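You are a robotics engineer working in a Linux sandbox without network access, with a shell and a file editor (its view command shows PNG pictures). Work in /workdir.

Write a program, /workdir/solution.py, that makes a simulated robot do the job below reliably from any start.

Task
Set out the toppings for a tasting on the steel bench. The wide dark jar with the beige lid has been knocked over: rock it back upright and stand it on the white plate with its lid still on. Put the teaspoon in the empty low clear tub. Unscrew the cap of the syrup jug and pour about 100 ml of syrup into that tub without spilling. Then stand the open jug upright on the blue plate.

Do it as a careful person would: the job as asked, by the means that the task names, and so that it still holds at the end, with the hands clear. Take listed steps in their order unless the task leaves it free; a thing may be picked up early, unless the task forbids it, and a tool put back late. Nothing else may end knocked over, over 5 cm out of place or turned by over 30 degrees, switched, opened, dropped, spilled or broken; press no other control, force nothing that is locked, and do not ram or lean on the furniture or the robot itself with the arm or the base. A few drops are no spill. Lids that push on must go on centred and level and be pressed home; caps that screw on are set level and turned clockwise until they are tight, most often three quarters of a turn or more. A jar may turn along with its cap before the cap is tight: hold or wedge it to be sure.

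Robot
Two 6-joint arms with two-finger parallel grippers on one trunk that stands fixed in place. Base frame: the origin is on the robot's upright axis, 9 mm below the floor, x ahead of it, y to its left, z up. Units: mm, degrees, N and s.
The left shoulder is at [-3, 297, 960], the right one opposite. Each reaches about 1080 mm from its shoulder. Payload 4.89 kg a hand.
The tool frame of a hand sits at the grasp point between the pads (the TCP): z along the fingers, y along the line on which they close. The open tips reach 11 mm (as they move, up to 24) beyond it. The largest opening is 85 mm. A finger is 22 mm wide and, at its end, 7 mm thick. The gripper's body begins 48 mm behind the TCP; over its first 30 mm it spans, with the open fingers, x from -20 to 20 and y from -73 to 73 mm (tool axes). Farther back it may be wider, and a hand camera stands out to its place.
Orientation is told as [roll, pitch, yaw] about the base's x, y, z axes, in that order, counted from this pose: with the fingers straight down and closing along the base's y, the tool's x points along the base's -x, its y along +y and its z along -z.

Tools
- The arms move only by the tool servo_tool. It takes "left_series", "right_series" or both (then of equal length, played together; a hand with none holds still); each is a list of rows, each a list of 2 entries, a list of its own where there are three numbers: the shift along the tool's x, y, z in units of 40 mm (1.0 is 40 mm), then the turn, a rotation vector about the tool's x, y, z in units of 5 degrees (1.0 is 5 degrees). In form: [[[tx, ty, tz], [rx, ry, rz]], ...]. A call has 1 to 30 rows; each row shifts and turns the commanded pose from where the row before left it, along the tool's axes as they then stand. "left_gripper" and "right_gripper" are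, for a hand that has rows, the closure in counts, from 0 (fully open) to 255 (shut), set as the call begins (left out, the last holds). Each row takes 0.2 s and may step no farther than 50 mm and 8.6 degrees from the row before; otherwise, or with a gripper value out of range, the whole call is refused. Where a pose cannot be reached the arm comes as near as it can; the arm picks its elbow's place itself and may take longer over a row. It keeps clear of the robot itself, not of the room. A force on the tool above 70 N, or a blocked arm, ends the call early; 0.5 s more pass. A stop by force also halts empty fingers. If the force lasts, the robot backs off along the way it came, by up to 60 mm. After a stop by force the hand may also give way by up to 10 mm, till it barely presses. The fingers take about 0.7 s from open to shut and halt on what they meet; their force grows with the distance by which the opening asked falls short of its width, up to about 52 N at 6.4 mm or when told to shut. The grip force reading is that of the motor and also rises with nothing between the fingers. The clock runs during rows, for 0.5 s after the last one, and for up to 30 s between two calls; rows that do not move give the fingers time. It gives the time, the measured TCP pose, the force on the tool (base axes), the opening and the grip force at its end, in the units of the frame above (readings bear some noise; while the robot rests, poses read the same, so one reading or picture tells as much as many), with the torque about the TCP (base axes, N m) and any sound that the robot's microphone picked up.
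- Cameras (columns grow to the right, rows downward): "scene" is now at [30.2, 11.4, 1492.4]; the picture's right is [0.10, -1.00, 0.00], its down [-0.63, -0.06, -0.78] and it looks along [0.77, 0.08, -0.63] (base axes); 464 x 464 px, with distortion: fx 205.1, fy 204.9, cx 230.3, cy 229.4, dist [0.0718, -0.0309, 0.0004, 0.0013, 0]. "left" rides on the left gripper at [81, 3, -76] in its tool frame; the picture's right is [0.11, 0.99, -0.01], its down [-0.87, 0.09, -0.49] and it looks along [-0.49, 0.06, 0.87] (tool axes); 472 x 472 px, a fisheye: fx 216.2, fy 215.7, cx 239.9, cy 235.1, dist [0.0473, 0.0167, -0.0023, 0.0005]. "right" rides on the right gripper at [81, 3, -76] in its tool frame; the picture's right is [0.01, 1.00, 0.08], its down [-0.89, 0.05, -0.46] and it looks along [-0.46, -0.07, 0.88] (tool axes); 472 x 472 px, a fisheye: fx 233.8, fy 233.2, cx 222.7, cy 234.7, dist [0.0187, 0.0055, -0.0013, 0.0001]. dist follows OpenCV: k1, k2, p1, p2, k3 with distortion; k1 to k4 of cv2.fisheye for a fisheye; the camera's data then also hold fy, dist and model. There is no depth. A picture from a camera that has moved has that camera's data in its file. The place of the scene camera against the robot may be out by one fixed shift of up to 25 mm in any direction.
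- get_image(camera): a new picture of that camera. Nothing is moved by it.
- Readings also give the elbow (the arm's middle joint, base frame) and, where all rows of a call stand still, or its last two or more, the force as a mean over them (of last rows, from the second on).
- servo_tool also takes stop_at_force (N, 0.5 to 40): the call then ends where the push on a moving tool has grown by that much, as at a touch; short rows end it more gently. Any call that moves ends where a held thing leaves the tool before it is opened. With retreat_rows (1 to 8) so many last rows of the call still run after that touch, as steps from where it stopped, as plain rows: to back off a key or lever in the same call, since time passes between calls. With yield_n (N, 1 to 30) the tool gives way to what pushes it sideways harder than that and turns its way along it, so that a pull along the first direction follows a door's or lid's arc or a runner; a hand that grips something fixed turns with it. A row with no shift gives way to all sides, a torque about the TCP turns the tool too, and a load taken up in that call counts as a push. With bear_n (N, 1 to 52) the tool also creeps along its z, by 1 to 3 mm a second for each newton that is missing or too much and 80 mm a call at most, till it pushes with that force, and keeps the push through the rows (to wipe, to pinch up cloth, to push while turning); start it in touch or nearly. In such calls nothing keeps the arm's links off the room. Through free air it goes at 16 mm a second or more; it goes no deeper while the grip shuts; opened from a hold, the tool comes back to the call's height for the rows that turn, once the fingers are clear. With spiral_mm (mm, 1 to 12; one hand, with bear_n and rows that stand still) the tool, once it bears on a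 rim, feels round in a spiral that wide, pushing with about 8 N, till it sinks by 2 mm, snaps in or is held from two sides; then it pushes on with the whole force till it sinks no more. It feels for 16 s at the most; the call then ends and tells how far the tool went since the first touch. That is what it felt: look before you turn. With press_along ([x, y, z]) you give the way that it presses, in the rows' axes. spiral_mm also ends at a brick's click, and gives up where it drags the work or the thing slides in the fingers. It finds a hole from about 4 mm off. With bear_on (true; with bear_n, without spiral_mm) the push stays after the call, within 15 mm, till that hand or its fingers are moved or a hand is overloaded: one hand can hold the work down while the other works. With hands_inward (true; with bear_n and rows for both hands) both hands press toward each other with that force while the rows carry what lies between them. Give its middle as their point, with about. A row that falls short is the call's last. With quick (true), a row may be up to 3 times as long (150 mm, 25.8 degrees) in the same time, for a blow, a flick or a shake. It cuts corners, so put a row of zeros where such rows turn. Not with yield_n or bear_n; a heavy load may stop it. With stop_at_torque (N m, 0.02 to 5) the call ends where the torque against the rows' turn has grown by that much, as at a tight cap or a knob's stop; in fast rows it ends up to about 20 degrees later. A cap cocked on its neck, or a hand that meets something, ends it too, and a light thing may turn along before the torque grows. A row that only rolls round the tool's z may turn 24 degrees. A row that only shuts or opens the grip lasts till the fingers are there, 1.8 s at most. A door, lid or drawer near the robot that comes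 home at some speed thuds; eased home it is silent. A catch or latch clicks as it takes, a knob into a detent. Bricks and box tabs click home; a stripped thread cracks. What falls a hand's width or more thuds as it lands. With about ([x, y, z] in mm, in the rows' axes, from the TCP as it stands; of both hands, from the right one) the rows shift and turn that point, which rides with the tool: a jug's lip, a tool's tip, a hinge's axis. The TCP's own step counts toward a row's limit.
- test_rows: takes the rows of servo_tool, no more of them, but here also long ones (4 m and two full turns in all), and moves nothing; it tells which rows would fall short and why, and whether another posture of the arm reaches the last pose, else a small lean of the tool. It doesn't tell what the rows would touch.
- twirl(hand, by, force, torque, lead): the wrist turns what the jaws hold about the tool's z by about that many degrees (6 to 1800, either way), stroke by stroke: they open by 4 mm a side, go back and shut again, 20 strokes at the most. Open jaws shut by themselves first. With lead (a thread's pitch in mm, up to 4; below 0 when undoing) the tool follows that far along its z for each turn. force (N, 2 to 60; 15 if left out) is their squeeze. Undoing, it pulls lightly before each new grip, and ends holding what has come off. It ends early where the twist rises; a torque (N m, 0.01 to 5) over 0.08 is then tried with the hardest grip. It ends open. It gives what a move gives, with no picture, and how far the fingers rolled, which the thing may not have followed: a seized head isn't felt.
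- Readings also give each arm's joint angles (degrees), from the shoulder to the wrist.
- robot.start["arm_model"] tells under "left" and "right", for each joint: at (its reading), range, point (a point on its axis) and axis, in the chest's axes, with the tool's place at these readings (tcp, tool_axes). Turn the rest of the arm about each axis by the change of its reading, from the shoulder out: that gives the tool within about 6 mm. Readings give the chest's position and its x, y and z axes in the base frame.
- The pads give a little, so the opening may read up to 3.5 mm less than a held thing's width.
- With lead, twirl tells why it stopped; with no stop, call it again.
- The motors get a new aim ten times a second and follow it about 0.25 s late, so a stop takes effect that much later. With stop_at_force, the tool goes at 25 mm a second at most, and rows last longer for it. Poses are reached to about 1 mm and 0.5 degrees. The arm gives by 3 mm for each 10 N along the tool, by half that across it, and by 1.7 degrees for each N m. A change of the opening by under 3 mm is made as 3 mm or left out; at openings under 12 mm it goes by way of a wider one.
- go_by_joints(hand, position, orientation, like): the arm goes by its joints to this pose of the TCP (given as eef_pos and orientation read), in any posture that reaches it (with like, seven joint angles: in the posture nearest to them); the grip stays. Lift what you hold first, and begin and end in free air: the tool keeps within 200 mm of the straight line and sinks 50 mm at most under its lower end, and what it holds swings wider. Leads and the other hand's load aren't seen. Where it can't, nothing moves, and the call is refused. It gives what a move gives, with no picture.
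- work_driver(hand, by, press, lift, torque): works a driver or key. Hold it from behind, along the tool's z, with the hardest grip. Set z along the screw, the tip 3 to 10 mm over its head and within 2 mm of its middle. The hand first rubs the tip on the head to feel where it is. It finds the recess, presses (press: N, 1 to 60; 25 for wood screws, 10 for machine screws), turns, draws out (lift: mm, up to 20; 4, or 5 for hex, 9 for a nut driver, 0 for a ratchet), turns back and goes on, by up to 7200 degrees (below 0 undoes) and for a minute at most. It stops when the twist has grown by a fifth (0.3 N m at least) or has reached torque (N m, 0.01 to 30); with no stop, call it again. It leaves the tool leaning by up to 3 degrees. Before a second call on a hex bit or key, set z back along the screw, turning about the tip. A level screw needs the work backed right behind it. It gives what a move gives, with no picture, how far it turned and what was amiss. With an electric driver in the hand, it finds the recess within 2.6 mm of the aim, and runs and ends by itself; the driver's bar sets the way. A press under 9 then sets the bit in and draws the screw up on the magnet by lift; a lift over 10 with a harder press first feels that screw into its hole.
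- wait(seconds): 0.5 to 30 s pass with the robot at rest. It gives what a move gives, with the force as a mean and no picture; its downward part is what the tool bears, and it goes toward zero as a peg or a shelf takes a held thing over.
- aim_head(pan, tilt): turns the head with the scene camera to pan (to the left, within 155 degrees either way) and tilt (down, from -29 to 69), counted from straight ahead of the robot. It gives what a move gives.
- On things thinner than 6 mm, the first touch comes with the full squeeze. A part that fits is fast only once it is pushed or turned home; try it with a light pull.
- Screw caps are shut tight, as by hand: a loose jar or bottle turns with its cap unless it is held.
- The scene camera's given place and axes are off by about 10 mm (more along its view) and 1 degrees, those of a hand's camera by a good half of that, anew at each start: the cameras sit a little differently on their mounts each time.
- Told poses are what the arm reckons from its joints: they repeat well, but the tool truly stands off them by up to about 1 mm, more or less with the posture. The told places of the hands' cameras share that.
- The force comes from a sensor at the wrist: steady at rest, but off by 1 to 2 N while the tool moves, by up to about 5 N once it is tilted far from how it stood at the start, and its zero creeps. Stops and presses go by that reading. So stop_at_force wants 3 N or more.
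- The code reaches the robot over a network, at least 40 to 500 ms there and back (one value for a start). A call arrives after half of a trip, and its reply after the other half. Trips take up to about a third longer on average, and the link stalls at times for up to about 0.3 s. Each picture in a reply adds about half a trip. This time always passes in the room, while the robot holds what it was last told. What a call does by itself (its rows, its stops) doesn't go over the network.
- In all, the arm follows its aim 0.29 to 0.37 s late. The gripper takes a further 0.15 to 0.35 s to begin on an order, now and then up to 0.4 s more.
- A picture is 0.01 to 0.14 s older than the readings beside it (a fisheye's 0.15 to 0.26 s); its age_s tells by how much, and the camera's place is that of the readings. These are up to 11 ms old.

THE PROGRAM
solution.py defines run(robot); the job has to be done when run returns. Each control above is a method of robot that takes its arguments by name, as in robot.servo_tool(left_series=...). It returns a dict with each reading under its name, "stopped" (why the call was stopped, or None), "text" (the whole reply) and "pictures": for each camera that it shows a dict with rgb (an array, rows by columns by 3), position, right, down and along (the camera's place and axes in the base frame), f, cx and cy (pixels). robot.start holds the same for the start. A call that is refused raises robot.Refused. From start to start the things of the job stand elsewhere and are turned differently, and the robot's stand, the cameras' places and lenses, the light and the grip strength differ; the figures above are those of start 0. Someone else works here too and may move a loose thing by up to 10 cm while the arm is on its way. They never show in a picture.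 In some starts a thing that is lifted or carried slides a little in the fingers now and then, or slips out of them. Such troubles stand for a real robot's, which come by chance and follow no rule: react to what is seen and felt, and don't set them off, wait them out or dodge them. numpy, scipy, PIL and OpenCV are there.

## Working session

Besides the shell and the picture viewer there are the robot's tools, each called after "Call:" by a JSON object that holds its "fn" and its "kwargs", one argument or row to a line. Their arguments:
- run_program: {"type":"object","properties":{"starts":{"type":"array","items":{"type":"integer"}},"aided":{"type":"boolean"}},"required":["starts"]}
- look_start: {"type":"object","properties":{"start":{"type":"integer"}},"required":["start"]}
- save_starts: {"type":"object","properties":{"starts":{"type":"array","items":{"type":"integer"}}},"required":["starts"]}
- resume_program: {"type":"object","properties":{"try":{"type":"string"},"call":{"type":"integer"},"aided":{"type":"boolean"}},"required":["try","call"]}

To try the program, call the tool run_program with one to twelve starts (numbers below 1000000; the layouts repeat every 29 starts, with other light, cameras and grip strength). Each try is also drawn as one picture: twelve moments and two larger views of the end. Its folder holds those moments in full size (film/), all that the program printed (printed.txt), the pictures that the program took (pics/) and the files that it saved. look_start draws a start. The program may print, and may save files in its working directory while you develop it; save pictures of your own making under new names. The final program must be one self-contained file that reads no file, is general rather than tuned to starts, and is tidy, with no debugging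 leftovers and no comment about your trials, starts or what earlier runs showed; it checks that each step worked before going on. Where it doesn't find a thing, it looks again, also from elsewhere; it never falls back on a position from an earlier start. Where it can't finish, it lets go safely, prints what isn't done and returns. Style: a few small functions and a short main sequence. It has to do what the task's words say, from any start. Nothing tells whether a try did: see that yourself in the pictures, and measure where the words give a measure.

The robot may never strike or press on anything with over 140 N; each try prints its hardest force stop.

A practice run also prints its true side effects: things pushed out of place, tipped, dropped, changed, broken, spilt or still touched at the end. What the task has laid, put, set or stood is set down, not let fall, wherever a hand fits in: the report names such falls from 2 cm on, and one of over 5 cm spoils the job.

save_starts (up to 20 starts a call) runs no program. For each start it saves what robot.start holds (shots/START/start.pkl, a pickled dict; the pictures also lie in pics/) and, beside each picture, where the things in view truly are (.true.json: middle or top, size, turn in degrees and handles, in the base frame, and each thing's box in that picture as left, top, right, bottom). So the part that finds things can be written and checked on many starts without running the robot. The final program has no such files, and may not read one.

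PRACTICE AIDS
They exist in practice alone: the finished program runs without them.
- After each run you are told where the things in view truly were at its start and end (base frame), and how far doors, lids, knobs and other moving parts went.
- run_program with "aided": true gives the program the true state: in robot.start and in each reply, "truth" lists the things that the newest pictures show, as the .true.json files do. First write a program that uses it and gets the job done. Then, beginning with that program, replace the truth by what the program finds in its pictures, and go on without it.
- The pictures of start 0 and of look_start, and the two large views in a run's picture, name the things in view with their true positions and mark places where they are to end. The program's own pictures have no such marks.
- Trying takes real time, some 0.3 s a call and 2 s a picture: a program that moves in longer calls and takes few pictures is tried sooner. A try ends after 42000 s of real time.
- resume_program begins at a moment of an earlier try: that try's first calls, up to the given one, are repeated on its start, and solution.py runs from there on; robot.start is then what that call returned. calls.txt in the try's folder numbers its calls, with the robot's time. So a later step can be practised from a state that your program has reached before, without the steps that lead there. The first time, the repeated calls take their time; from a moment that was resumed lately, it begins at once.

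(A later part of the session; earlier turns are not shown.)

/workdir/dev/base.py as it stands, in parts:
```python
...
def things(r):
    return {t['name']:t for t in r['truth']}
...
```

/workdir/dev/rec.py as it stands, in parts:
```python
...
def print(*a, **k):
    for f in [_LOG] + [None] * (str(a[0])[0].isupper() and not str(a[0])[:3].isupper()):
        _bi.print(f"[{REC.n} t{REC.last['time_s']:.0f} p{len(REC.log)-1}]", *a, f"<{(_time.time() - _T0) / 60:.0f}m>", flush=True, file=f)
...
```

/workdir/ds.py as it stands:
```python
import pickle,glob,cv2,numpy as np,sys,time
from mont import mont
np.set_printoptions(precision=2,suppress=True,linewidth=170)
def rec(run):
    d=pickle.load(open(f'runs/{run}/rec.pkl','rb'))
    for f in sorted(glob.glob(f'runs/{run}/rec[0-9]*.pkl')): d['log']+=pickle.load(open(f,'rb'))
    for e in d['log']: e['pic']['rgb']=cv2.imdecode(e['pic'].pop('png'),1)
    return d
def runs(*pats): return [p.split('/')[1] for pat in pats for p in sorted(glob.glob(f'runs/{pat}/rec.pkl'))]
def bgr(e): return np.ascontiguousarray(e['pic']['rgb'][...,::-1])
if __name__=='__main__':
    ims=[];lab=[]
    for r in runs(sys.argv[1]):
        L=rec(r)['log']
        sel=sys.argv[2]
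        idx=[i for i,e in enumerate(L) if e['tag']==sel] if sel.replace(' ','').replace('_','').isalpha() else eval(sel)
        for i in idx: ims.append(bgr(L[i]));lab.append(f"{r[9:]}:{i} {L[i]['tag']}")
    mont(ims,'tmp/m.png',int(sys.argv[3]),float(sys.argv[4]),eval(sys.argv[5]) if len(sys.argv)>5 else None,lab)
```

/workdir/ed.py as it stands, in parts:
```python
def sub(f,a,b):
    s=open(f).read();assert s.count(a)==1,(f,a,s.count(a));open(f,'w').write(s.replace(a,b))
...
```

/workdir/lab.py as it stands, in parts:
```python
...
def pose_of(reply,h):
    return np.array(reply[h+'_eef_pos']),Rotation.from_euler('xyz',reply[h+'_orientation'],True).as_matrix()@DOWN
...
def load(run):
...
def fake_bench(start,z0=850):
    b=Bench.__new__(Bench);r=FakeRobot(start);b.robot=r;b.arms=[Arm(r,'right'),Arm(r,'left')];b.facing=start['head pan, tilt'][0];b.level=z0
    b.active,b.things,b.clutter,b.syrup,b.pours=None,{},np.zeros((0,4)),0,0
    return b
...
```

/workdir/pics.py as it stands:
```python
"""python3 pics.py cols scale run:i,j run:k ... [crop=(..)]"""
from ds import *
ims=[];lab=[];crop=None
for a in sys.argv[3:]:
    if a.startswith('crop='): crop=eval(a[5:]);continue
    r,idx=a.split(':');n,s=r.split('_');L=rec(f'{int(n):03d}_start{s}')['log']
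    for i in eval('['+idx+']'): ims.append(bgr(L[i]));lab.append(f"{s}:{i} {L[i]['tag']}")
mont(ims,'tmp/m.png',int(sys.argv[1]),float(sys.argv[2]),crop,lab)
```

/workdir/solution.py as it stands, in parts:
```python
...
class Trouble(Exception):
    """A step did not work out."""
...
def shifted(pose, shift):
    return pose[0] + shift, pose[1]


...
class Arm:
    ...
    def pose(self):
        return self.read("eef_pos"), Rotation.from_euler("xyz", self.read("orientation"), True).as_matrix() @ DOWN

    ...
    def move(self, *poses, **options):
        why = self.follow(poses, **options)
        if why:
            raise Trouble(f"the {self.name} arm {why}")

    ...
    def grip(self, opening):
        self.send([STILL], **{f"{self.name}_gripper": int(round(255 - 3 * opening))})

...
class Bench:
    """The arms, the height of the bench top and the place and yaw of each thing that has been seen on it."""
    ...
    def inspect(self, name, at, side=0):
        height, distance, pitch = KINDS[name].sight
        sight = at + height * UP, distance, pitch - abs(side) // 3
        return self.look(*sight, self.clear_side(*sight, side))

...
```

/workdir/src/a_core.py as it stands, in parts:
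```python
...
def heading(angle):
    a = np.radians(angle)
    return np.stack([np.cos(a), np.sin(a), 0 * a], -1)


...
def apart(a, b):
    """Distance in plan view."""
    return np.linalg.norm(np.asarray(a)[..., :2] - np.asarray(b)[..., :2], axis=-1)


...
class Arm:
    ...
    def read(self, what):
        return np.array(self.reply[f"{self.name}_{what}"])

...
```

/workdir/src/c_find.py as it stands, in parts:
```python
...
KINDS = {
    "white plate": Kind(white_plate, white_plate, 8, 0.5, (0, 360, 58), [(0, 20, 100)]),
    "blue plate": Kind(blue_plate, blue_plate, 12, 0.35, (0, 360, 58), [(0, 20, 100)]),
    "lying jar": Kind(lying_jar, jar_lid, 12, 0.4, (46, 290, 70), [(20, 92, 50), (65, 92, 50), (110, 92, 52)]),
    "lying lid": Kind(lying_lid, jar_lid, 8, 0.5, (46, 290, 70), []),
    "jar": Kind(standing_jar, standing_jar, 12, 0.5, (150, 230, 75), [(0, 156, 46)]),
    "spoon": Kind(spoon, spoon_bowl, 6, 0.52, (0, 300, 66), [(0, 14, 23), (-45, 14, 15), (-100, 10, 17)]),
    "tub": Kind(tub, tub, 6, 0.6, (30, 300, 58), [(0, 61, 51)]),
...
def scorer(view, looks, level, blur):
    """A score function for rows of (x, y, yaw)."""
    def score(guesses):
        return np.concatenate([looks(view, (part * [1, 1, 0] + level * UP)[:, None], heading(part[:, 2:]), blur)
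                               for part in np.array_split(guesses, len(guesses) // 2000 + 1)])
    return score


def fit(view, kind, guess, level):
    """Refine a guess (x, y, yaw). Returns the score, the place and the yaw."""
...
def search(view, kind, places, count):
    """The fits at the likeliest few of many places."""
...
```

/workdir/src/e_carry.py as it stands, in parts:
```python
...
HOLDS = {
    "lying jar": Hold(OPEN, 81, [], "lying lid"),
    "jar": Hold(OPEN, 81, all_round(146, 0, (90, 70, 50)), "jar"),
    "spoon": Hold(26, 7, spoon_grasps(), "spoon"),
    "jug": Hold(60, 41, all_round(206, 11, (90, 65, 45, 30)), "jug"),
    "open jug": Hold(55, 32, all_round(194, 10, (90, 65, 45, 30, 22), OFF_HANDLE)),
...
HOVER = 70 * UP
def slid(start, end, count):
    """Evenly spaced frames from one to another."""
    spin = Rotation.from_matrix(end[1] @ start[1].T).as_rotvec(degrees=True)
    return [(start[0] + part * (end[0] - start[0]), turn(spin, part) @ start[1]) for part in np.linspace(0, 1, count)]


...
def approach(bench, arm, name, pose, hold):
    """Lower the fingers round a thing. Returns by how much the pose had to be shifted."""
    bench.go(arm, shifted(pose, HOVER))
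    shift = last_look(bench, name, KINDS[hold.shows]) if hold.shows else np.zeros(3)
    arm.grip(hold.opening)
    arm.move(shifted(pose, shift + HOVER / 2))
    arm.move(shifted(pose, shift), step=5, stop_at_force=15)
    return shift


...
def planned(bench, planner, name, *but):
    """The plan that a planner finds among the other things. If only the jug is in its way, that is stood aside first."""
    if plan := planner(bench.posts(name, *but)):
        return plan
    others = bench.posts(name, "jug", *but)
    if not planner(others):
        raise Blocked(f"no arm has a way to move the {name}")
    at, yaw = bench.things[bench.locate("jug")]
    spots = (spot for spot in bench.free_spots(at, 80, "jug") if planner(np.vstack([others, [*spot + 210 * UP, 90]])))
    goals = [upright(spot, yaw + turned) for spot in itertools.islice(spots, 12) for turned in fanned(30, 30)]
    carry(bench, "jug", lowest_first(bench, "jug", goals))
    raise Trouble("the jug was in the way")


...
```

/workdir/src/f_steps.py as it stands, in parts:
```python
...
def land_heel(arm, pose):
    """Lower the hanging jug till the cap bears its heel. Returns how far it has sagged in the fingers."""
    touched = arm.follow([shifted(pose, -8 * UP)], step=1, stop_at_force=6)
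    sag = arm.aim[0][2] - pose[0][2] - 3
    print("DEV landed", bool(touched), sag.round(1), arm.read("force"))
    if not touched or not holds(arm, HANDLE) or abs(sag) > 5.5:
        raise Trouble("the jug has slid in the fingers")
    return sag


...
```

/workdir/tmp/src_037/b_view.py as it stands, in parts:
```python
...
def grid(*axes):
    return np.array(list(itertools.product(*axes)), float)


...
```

```bash
cd /workdir && sed -i 's/b.active,b.things,b.clutter,b.syrup,b.pours=None,{},np.zeros((0,4)),0,0/b.active,b.things,b.clutter,b.syrup,b.pours,b.homes,b.alarms=None,{},np.zeros((0,4)),0,0,{},[]/' lab.py; sed -n 12,70p runs/043_start105/log.txt | cut -c1-130; python3 pics.py 4 0.7 43_105:27,29,30,31,32,38,39,40
```

```text
[49 t120 p12] see lying jar [763.9 142.1 846.5] 349 err [-3.7 -0.4  0.5] 1 tilt 90 <4m>
[52 t127 p13] see jug [744.7  54.6 846.5] 243 err [-0.1 -1.  -0.5] -1 tilt 0 <4m>
[52 t127 p13] approach jug left pitch 90 <4m>
[56 t141 p14] DEV hover jug 0.43 [0.2 1.7 0. ] <4m>
[60 t150 p14] grip 40.7 57.2 <4m>
[63 t155 p14] STOP stopped in row 1 (left hand): the held thing left the tool; the commanded pose is now the measured one <5m>
[66 t160 p14] Looking again, as the left arm stopped in row 1 (left hand): the held thing left the tool; the commanded pose is now
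[69 t166 p15] see white plate [775.5 475.5 846.5] 0 err [-2.5  2.5 -0.5]  tilt 0 <5m>
[72 t172 p16] see lying jar [764.8 144.6 846.5] 347 err [-2.5  2.3 -0.5] -2 tilt 90 <5m>
[72 t172 p16] approach lying jar left pitch 50 <5m>
[75 t177 p17] DEV hover lying jar 0.88 [ 2.8 -1.4  0. ] <5m>
[79 t185 p17] grip 80.4 57.1 <6m>
[88 t212 p18] see white plate [775.2 474.9 846.5] 0 err [-2.8  1.9 -0.5]  tilt 0 <7m>
[91 t220 p19] see jar [951.1 104.5 846.5] 0 err [ 0.1  1.5 -0.5]  tilt 0 <7m>
[91 t220 p19] approach jar left pitch 70 <7m>
[94 t226 p20] DEV hover jar 0.81 [ 0.9 -1.5  0. ] <8m>
[98 t234 p20] grip 80.8 57.1 <8m>
[102 t243 p21] DEV target white plate 0.37 [ 1.1 -2.9  0. ] <8m>
[110 t257 p22] see white plate [775.  474.6 846.5] 0 err [-3.   1.6 -0.5]  tilt 0 <9m>
[113 t261 p23] see jar [774.4 475.9 852.5] 0 err [-0.6  0.9 -0.5]  tilt 0 <9m>
[113 t261 p23] ===== put_spoon <9m>
[117 t270 p24] see tub [ 737.  -550.   846.5] 0 err [-2.  -3.  -0.5]  tilt 0 <9m>
[120 t276 p25] DEV leaning 0.18 [ 743.2 -548.4   20. ] <9m>
[123 t281 p26] see spoon [ 858.1 -481.1  846.5] 107 err [-0.8  0.8 -0.5] -3 tilt 0 <10m>
[123 t281 p26] approach spoon right pitch 90 <10m>
[127 t292 p27] DEV hover spoon 0.88 [0.  0.8 0. ] <10m>
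[131 t300 p27] grip 6.9 57.8 <10m>
[133 t305 p27] STOP stopped in row 5 (right hand): the held thing left the tool; the commanded pose is now the measured one <11m>
[136 t311 p27] Looking again, as the right arm stopped in row 5 (right hand): the held thing left the tool; the commanded pose is 
[139 t317 p28] see tub [ 739.5 -547.5  846.5] 0 err [ 0.5 -0.5 -0.5]  tilt 0 <11m>
[142 t322 p29] DEV leaning 0.14 [ 740. -553.  196.] <11m>
[145 t327 p30] NOT SEEN ('spoon',) ('spoon', array([ 816.6, -500.6,  846.5]), 35) <11m>
[148 t334 p31] NOT SEEN ('spoon',) ('spoon', array([ 816.6, -500.6,  846.5]), -35) <12m>
[151 t339 p32] NOT SEEN ('spoon',) ('spoon', array([ 816.6, -500.6,  846.5]), 0) <12m>
[172 t382 p38] NOT SEEN ('spoon',) ('spoon', array([1106.5,  513.6,  846.5])) <13m>
[176 t394 p39] NOT SEEN ('spoon',) ('spoon', array([1008.2, -511.1,  846.5])) <14m>
[179 t400 p40] NOT SEEN ('spoon',) ('spoon', array([ 612. , -604.4,  846.5])) <14m>
[199 t436 p46] NOT SEEN ('spoon',) ('spoon', array([ 828.4, -513.3,  846.5])) <15m>
[202 t442 p47] NOT SEEN ('spoon',) ('spoon', array([613.4,  31. , 846.5])) <16m>
[206 t455 p48] NOT SEEN ('spoon',) ('spoon', array([1104.4,  503.8,  846.5])) <16m>
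[226 t499 p54] NOT SEEN ('spoon',) ('spoon', array([1112.1,  519.3,  846.5])) <18m>
[229 t506 p55] NOT SEEN ('spoon',) ('spoon', array([610.4, 471.9, 846.5])) <18m>
[232 t512 p56] NOT SEEN ('spoon',) ('spoon', array([613.3, -84. , 846.5])) <18m>
[232 t512 p56] Stopping, as the spoon is nowhere to be seen. Not done: putting the spoon in the tub; unscrewing the cap; pouring t
```

View /workdir/tmp/m.png

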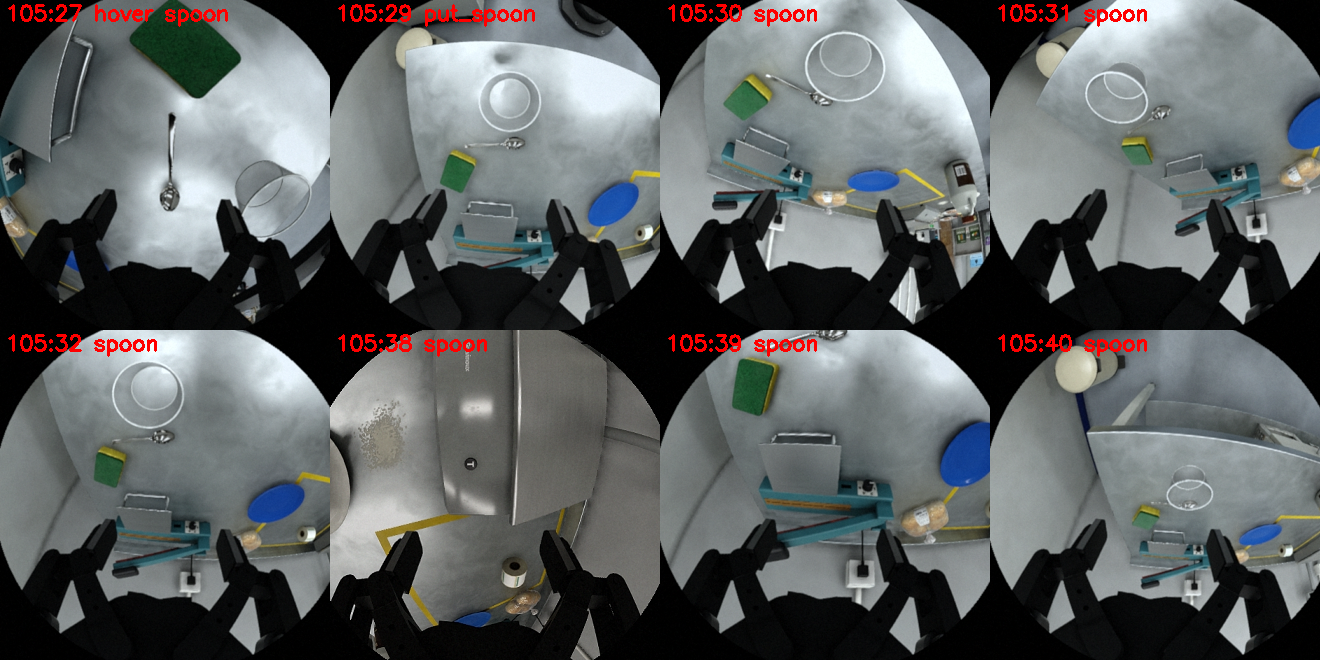

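```bash
cd /workdir && cat > sp.py <<'EOF'
exec(open('lab.py').read())
V,T=load('043_start105')
p,yaw=V[30].T['spoon'][:2];p=np.r_[(p+47*heading(yaw))[:2],846.5]
for i in (28,29,30,31,32,36,37,46):
    v=V[i];K=KINDS['spoon']
    s,at,y=fit(v,K,[*p[:2],yaw],p[2])
    sh=scorer(v,spoon_shape,p[2],2)(np.array([[*at[:2],y]]))
    F=search(v,K,p+grid(range(-140,141,4),range(-140,141,4),[0]),8)
    print(i,round(s,2),'shape',sh,at-p,[(round(float(f[0]),2),round(apart(f[1],p))) for f in F])
EOF
python3 sp.py; python3 det.py "037_* 040_* 041_* 043_*" spoon; grep -h -B3 -A8 "STOP stopped in row 5 (left" runs/043_start123/log.txt | cut -c1-130;  grep -h -B4 -A0 "fingers missed" runs/043_start113/log.txt | cut -c1-130; grep -h "spoon" runs/043_start113/log.txt | cut -c1-130; grep "landed" runs/043*/log.txt
```

```text
28 0.19 shape [0.24] [-4.5  -2.25  0.  ] [(0.17, 120), (0.19, 4), (0.13, 76), (0.15, 153), (0.11, 124), (0.12, 86), (0.21, 45), (0.12, 84)]
29 0.48 shape [0.59] [-2.72  1.55  0.  ] [(0.48, 3), (0.16, 120), (0.24, 104), (0.18, 149), (0.1, 151), (0.22, 101), (0.14, 111), (0.17, 196)]
30 0.39 shape [0.52] [-0.35  3.75  0.  ] [(0.39, 4), (0.14, 108), (0.17, 156), (0.13, 108), (0.18, 114), (0.28, 93), (0.21, 54), (0.2, 18)]
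31 0.27 shape [0.36] [-2.83  0.58  0.  ] [(0.27, 3), (0.16, 151), (0.16, 128), (0.15, 136), (0.16, 138), (0.16, 138), (0.1, 151), (0.14, 124)]
32 0.45 shape [0.56] [-1.32 -0.57  0.  ] [(0.45, 1), (0.16, 109), (0.12, 78), (0.13, 141), (0.17, 154), (0.12, 211), (0.21, 138), (0.13, 139)]
36 0.08 shape [0.13] [ 3.91 -3.91  0.  ] [(0.15, 119), (0.2, 5), (0.2, 74), (0.13, 128), (0.17, 124), (0.13, 85), (0.12, 136), (0.13, 134)]
37 0.24 shape [0.25] [-3.61  0.    0.  ] [(0.24, 3), (0.16, 96), (0.15, 110), (0.12, 117), (0.14, 125), (0.16, 156), (0.17, 96), (0.11, 41)]
46 0.5 shape [0.63] [-1.3  -0.55  0.  ] [(0.5, 1), (0.13, 83), (0.18, 150), (0.12, 147), (0.18, 111), (0.09, 137), (0.13, 209), (0.16, 139)]
spoon         hover  n= 44 true med 0.81 min 0.55/0.60@43_125:23  false 0.28/0.25@40_3:32  err 4.9/4.5@40_1:23  yaw 2/1@40_19:32
spoon         look   n=110 true med 0.72 min 0.27/0.29@43_105:31  false 0.50/0.48@40_19:31  err 9.9/7.3@40_3:30  yaw 5/4@40_19:26
[96 t188 p24] see jar [963.7 139.  854.1] 0 err [-4.3  1.   0.1]  tilt 0 <5m>
[96 t188 p24] approach jar left pitch 50 <5m>
[99 t194 p25] DEV hover jar 0.57 [ 7.2 -1.2  0. ] <6m>
[102 t198 p25] STOP stopped in row 5 (left hand): the force on the tool changed by as much as was asked; the commanded pose now li
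[105 t201 p25] Looking again, as the left arm stopped in row 5 (left hand): the force on the tool changed by as much as was asked;
[108 t206 p26] see white plate [638.6 184.6 854.1] 0 err [ 2.6 -5.4  0.1]  tilt 0 <6m>
[111 t212 p27] see jar [966.1 134.7 854.1] 0 err [-0.9 -4.3  0.1]  tilt 0 <6m>
[111 t212 p27] approach jar left pitch 50 <6m>
[114 t218 p28] DEV hover jar 0.62 [4.2 3.9 0. ] <6m>
[118 t224 p28] grip 80.9 63.9 <6m>
[122 t231 p29] DEV target white plate 0.24 [ 40.1 148.4   0. ] <7m>
[130 t243 p30] see white plate [636.6 184.6 854.1] 0 err [ 0.6 -5.4  0.1]  tilt 0 <7m>
[97 t201 p21] DEV leaning 0.05 [ 811.5 -212.    28. ] <6m>
[100 t204 p22] see spoon [ 922.2 -313.7  856.8] 215 err [-0.3 -1.7  0.8] 0 tilt 0 <6m>
[100 t204 p22] approach spoon right pitch 80 <6m>
[104 t218 p23] DEV hover spoon 0.85 [0.6 2.9 0. ] <6m>
[111 t231 p23] Looking again, as the fingers missed. <7m>
--
[117 t242 p25] DEV leaning 0.08 [ 819.3 -204.7   28. ] <7m>
[120 t247 p26] see spoon [ 922.4 -316.3  856.8] 217 err [-0.5 -1.4  3.8] -1 tilt 13 <7m>
[120 t247 p26] approach spoon right pitch 80 <7m>
[123 t256 p27] DEV hover spoon 0.76 [ 0.1 -0.1  0. ] <7m>
[130 t268 p27] Looking again, as the fingers missed. <8m>
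[35 t79 p9] see spoon [ 922.1 -313.8  859. ] 215 err [-0.4 -1.8  3. ] 0 tilt 0 <2m>
[90 t182 p19] ===== put_spoon <6m>
[100 t204 p22] see spoon [ 922.2 -313.7  856.8] 215 err [-0.3 -1.7  0.8] 0 tilt 0 <6m>
[100 t204 p22] approach spoon right pitch 80 <6m>
[104 t218 p23] DEV hover spoon 0.85 [0.6 2.9 0. ] <6m>
[120 t247 p26] see spoon [ 922.4 -316.3  856.8] 217 err [-0.5 -1.4  3.8] -1 tilt 13 <7m>
[120 t247 p26] approach spoon right pitch 80 <7m>
[123 t256 p27] DEV hover spoon 0.76 [ 0.1 -0.1  0. ] <7m>
[143 t290 p31] see spoon [ 869.5 -369.   856.8] 217 err [ 0.5 -2.1  3.8] -1 tilt 13 <8m>
[143 t290 p31] approach spoon right pitch 90 <8m>
[147 t304 p32] DEV hover spoon 0.87 [-0.2  1.6  0. ] <8m>
runs/043_start106/log.txt:[230 t466 p42] DEV landed True 0.6 [-1.7 -0.6 -9.2] <18m>
runs/043_start108/log.txt:[277 t524 p52] DEV landed True 6.4 [ 1.7 -0.1 -9.2] <18m>
runs/043_start108/log.txt:[302 t583 p56] DEV landed True 2.2 [ 1.1  0.4 -9.4] <21m>
runs/043_start113/log.txt:[251 t532 p47] DEV landed True 0.8 [ 0.4  1.6 -8.7] <16m>
runs/043_start114/log.txt:[212 t428 p39] DEV landed True 1.9 [ -1.1  -1.  -10.7] <14m>
runs/043_start116/log.txt:[208 t439 p39] DEV landed True 2.4 [ -0.7   0.4 -12.4] <12m>
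runs/043_start123/log.txt:[252 t476 p50] DEV landed True 3.4 [-1.   0.9 -8.3] <15m>
runs/043_start125/log.txt:[202 t394 p38] DEV landed True 2.2 [  0.2   0.1 -12.1] <13m>
runs/043_start126/log.txt:[205 t495 p38] DEV landed True 1.0 [ -1.    0.4 -11.2] <16m>
```

```bash
cd /workdir && python3 - <<'EOF'
exec(open('lab.py').read())
d=rec('043_start113')
for n,r in d['calls']:
    if n in(105,106,107,108,124,125,126,127,150,151): print(n,r['right_eef_pos'],r['right_orientation'],r['right_force'],r['right_opening'],r['right_grasp_force'])
EOF
grep -h -A2 "approach spoon" runs/0{37,40,41,43}*/log.txt | grep grip | awk '{printf $5" "}'; python3 moves.py "043*"; python3 pics.py 3 0.9 43_113:23,27,32
```

```text
105 [966.5, -279.5, 955.9] [-0.2, 10.1, -144.4] [0.2, -0.6, 0.3] 26.0 0.1
106 [967.2, -276.3, 920.9] [-0.2, 10.1, -144.4] [0.3, 0.4, -0.2] 26.0 0.2
107 [967.2, -276.4, 885.8] [-0.2, 10.1, -144.4] [0.2, 0.0, 0.3] 26.0 0.0
108 [967.2, -276.5, 891.6] [0.0, 10.3, -144.3] [1.2, 0.4, 8.3] 0.0 64.7
124 [964.7, -281.2, 955.7] [-0.1, 10.3, -142.5] [0.3, 0.0, 0.1] 26.4 0.1
125 [964.6, -280.7, 921.3] [0.0, 10.4, -142.5] [0.0, -0.4, 0.2] 26.4 0.0
126 [964.7, -281.1, 885.5] [-0.1, 10.3, -142.5] [0.3, -0.3, 0.4] 26.4 0.1
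127 [964.7, -281.1, 885.4] [-0.1, 10.3, -142.5] [0.5, -0.3, 0.5] 0.0 54.7
150 [914.6, -330.4, 884.4] [-0.3, 0.4, -142.6] [-0.1, -0.3, 0.5] 26.0 0.1
151 [914.6, -330.3, 884.3] [-0.3, 0.4, -142.6] [-0.1, -0.2, 0.1] 7.2 74.3
6.8 7.2 6.8 6.9 7.3 7.3 7.0 6.7 6.7 7.1 6.8 6.8 6.8 7.2 7.3 7.0 6.7 6.8 7.2 6.8 7.2 7.2 6.8 6.7 6.8 7.3 6.0 7.2 6.9 7.2 6.8 6.8 6.8 7.2 6.9 6.8 7.3 7.2 6.8 043_start113 teaspoon 75 27-28 ['hover spoon', 'tub'] hand [93, 328]
043_start116 portion tub 79 10-11 ['tub', 'white plate'] hand [234, 651]
```

View /workdir/tmp/m.png

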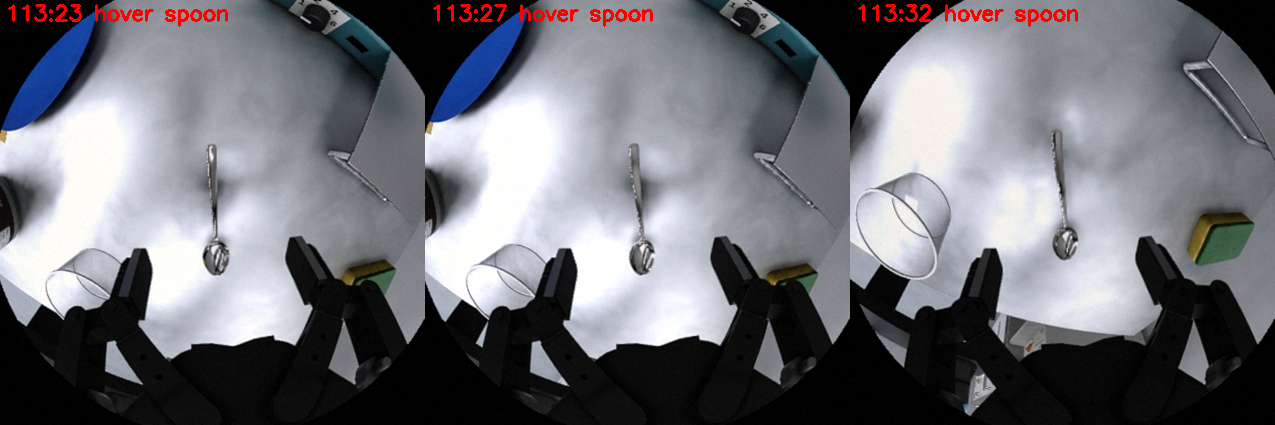

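```bash
cd /workdir && python3 - <<'EOF'
exec(open('lab.py').read())
np.set_printoptions(precision=1)
for r in runs('043*','041*'):
    d=pickle.load(open(f'runs/{r}/rec.pkl','rb'));C=dict(d['calls']);o=[]
    for n,blob in d['states'].items():
        if n==0: continue
        s,act,arms=pickle.loads(blob)
        a=arms[0];p=pose_of(C[n],a['name'])
        o.append(f"{p[0]-a['aim'][0]}/{np.degrees(Rotation.from_matrix(p[1]@a['aim'][1].T).magnitude()):.1f}")
    print(r,*o)
d=pickle.load(open(f'runs/043_start113/rec.pkl','rb'))
for n,r in d['calls'][38:44]: print(n,r['right_eef_pos'],r['right_force'],r['stopped'])
EOF
```

```text
Traceback (most recent call last):
  File "<stdin>", line 8, in <module>
KeyError: 113
```

```bash
cd /workdir && cat > drift.py <<'EOF'
exec(open('lab.py').read())
np.set_printoptions(precision=1)
for r in runs(*sys.argv[1:]):
    d=pickle.load(open(f'runs/{r}/rec.pkl','rb'));C=dict(d['calls']);o=[]
    for n,blob in d['states'].items():
        if n==0: continue
        s,act,arms=pickle.loads(blob)
        a=arms[0];p=pose_of(C.get(n) or C[n-1],a['name'])
        o.append(f"{p[0]-a['aim'][0]}/{np.degrees(Rotation.from_matrix(p[1]@a['aim'][1].T).magnitude()):.1f}")
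    print(r,*o)
EOF
python3 drift.py "043*" "041*"; python3 - <<'EOF'
import pickle
d=pickle.load(open(f'/workdir/runs/043_start113/rec.pkl','rb'))
for n,r in d['calls'][27:34]: print(n,r['right_eef_pos'],r['right_orientation'],r['right_force'],r['stopped'])
EOF
```

```text
043_start105 [-0.3  0.2  0. ]/0.1 [1.4 1.1 0. ]/0.2
043_start106 [ 0.   0.2 -0.3]/0.2 [-0.3 -0.9  0. ]/0.2 [-0.5  0.8 -0.6]/0.1 [ 0.2 -0.3  0.8]/0.3 [-0.5  1.2 -0.6]/0.2
043_start108 [ 0.1  0.9 -0.6]/0.2 [ 0.   0.9 -0.8]/0.2 [ 1.8 -1.4 -0.1]/0.3 [ 0.7 -0.3  0.9]/0.2 [-0.7 -0.4 -1. ]/0.1
043_start113 [ 0.8 -0.1  0.3]/0.3 [1.1 0.  0.4]/0.3 [-1.   2.5  2.2]/0.5 [-3.6  0.9  2.2]/0.3 [ 0.7 -0.9  0.3]/0.4
043_start114 [-0.1 -0.7  0.4]/0.1 [0.3 0.  0.1]/0.1 [ 0.4 -0.6  0. ]/0.1 [0.6 0.1 1.9]/0.2 [-0.6 -0.1 -0.7]/0.4
043_start116 [ 0.4 -0.6  0. ]/0.4 [ 2.4 -3.1 -1.1]/0.4 [ 0.9 -0.4 -0.4]/0.1 [-0.3 -0.7  1.6]/0.5 [-0.7 -1.4 -0.5]/0.3
043_start123 [-0.1 -0.1 -0.6]/0.3 [-0.2 -1.6 -1.1]/0.4 [-0.9  2.2 -0.3]/0.4 [-1.8  0.3  2.1]/0.4 [ 0.3 -0.7 -0.9]/0.4
043_start125 [ 0.4 -0.2 -0.1]/0.3 [ 1.7 -1.1  0.1]/0.1 [ 0.3 -1.   0.7]/0.4 [-0.3 -0.8  1.6]/0.4 [-1.2  1.  -0.3]/0.2
043_start126 [-0.1 -0.7 -0.2]/0.2 [-0.5  0.7 -0.8]/0.1 [-0.6 -0.4 -0.2]/0.3 [-0.9  0.4  0.9]/0.4 [ 0.7  0.3 -1.1]/0.6
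041_start14 [1.2 0.1 0.1]/0.2 [1.2 0.2 0.1]/0.2 [2.2 0.9 1.5]/0.4 [2.5 1.1 2.4]/0.2 [-0.3 -0.3 -0.1]/0.3
041_start2 [-0.1 -0.  -0.1]/0.2 [ 1.2 -0.3  0.6]/0.3 [2.  0.1 0.5]/0.2 [1.7 0.2 2.2]/0.2 [-0.1  0.  -0.9]/0.6
041_start22 [-0.5  0.   0.2]/0.2 [ 0.7 -1.8 -1.7]/0.2 [ 0.7 -2.  -0.2]/0.4 [ 0.1 -1.9  1.2]/0.2 [-1.   0.  -0.6]/0.5
041_start24 [-0.4 -0.3  0.2]/0.3 [-2.6 -2.  -0.3]/0.4 [-3.6  0.1 -1.8]/0.4 [-3.   0.6  0.7]/0.4 [-0.3  0.4  0.5]/0.6
39 [350.5, -549.9, 1250.5] [0.2, -0.2, 0.2] [0.3, 0.2, 0.2] None
40 [350.8, -550.0, 1250.3] [0.2, -0.1, 0.2] [0.2, 0.1, 0.2] None
41 [350.8, -550.1, 1250.3] [0.2, -0.1, 0.2] [0.3, 0.3, 0.2] None
42 [350.7, -550.1, 1250.3] [0.2, -0.1, 0.2] [0.3, 0.1, 0.3] stopped in row 24 (left hand): the force on the tool changed by as much as was asked; the commanded pose now lies on the row's line, as far along as the tool got
43 [350.9, -550.1, 1250.3] [0.2, -0.1, 0.2] [0.1, 0.3, 0.2] None
44 [350.8, -550.1, 1250.3] [0.2, -0.1, 0.2] [0.1, 0.1, 0.3] None
45 [351.0, -549.8, 1250.3] [0.2, -0.1, 0.2] [0.1, 0.3, -0.1] None
```

```bash
cd /workdir && python3 - <<'EOF'
from ed import *
sub('src/e_carry.py',"""    arm.grip(hold.opening)
    arm.move(shifted(pose, shift + HOVER / 2))
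""","""    arm.grip(hold.opening)
    arm.aim = arm.pose()
    arm.move(shifted(pose, shift + HOVER / 2))
""")
sub('src/e_carry.py','"""The plan that a planner finds among the other things. If only the jug is in its way, that is stood aside first."""','"""The plan that a planner finds among the other things. If only the jug is in the way, it is stood aside."""')
sub('src/f_steps.py',"pose[0][2] - 3\n","pose[0][2] - 4\n")
sub('src/c_find.py',"6, 0.52, (0, 300, 66)","6, 0.5, (0, 230, 66)")
EOF
cat > tmp/chaos.py <<'EOF'

# dev: drop the carried thing on its way
import random as _rnd
_carry, _move, _CH = carry, Arm.move, dict(left=3, goal=None)
def carry(bench, name, goals, onto=None):
    _rnd.seed(int(bench.level * 1000) + _CH['left'])
    _CH['goal'] = (bench.things[onto][0], _rnd.uniform(*_RANGE), HOLDS[name].opening) if onto and _CH['left'] else None
    try: return _carry(bench, name, goals, onto)
    finally: _CH['goal'] = None
def _chaos_move(arm, *poses, **o):
    if _CH['goal'] and o.get('step') == 20:
        at, dist, opening = _CH['goal']; _CH['goal'] = None; _CH['left'] -= 1
        way = [p for a, b in zip((arm.aim, *poses), poses) for p in slid(a, b, 6)[1:]]
        k = next((i for i, p in enumerate(way) if apart(p[0], at) < dist), len(way) - 1)
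        _move(arm, *poses[:k // 5], way[k], **o)
        arm.grip(opening); print('CHAOS drop at', round(apart(arm.aim[0], at)))
        arm.reply[arm.name + '_grasp_force'] = 0
        raise Trouble('chaos')
    return _move(arm, *poses, **o)
Arm.move = _chaos_move
EOF
cat > tmp/chaos_spoon.py <<'EOF'
_RANGE = 75, 150
STEPS = {k: v for k, v in STEPS.items() if v in (Bench.take_stock, put_spoon)}
_locate = Bench.locate
def _more_looks(b, *names):
    if names == ('spoon',) and _CH['left'] < 3 and 'spoon' in b.things:
        for side in (0, 35, -35):
            REC.tag = 'spoon'; b.inspect('spoon', b.things['spoon'][0], side); REC.tag = ''
    return _locate(b, *names)
Bench.locate = _more_looks
EOF
cat build.sh; ./build.sh tmp/chaos.py tmp/chaos_spoon.py; python3 -c "import solution"; tail -c 300 solution.py | head -2; grep -c CHAOS solution.py; grep -c _more_looks solution.py
```

```text
#!/bin/sh
cd /workdir; cat src/*.py "$@" dev/rec.py > solution.py; python3 -m py_compile solution.py
        globals()['persist'] = skip
    try: _run(REC)
1
2
```

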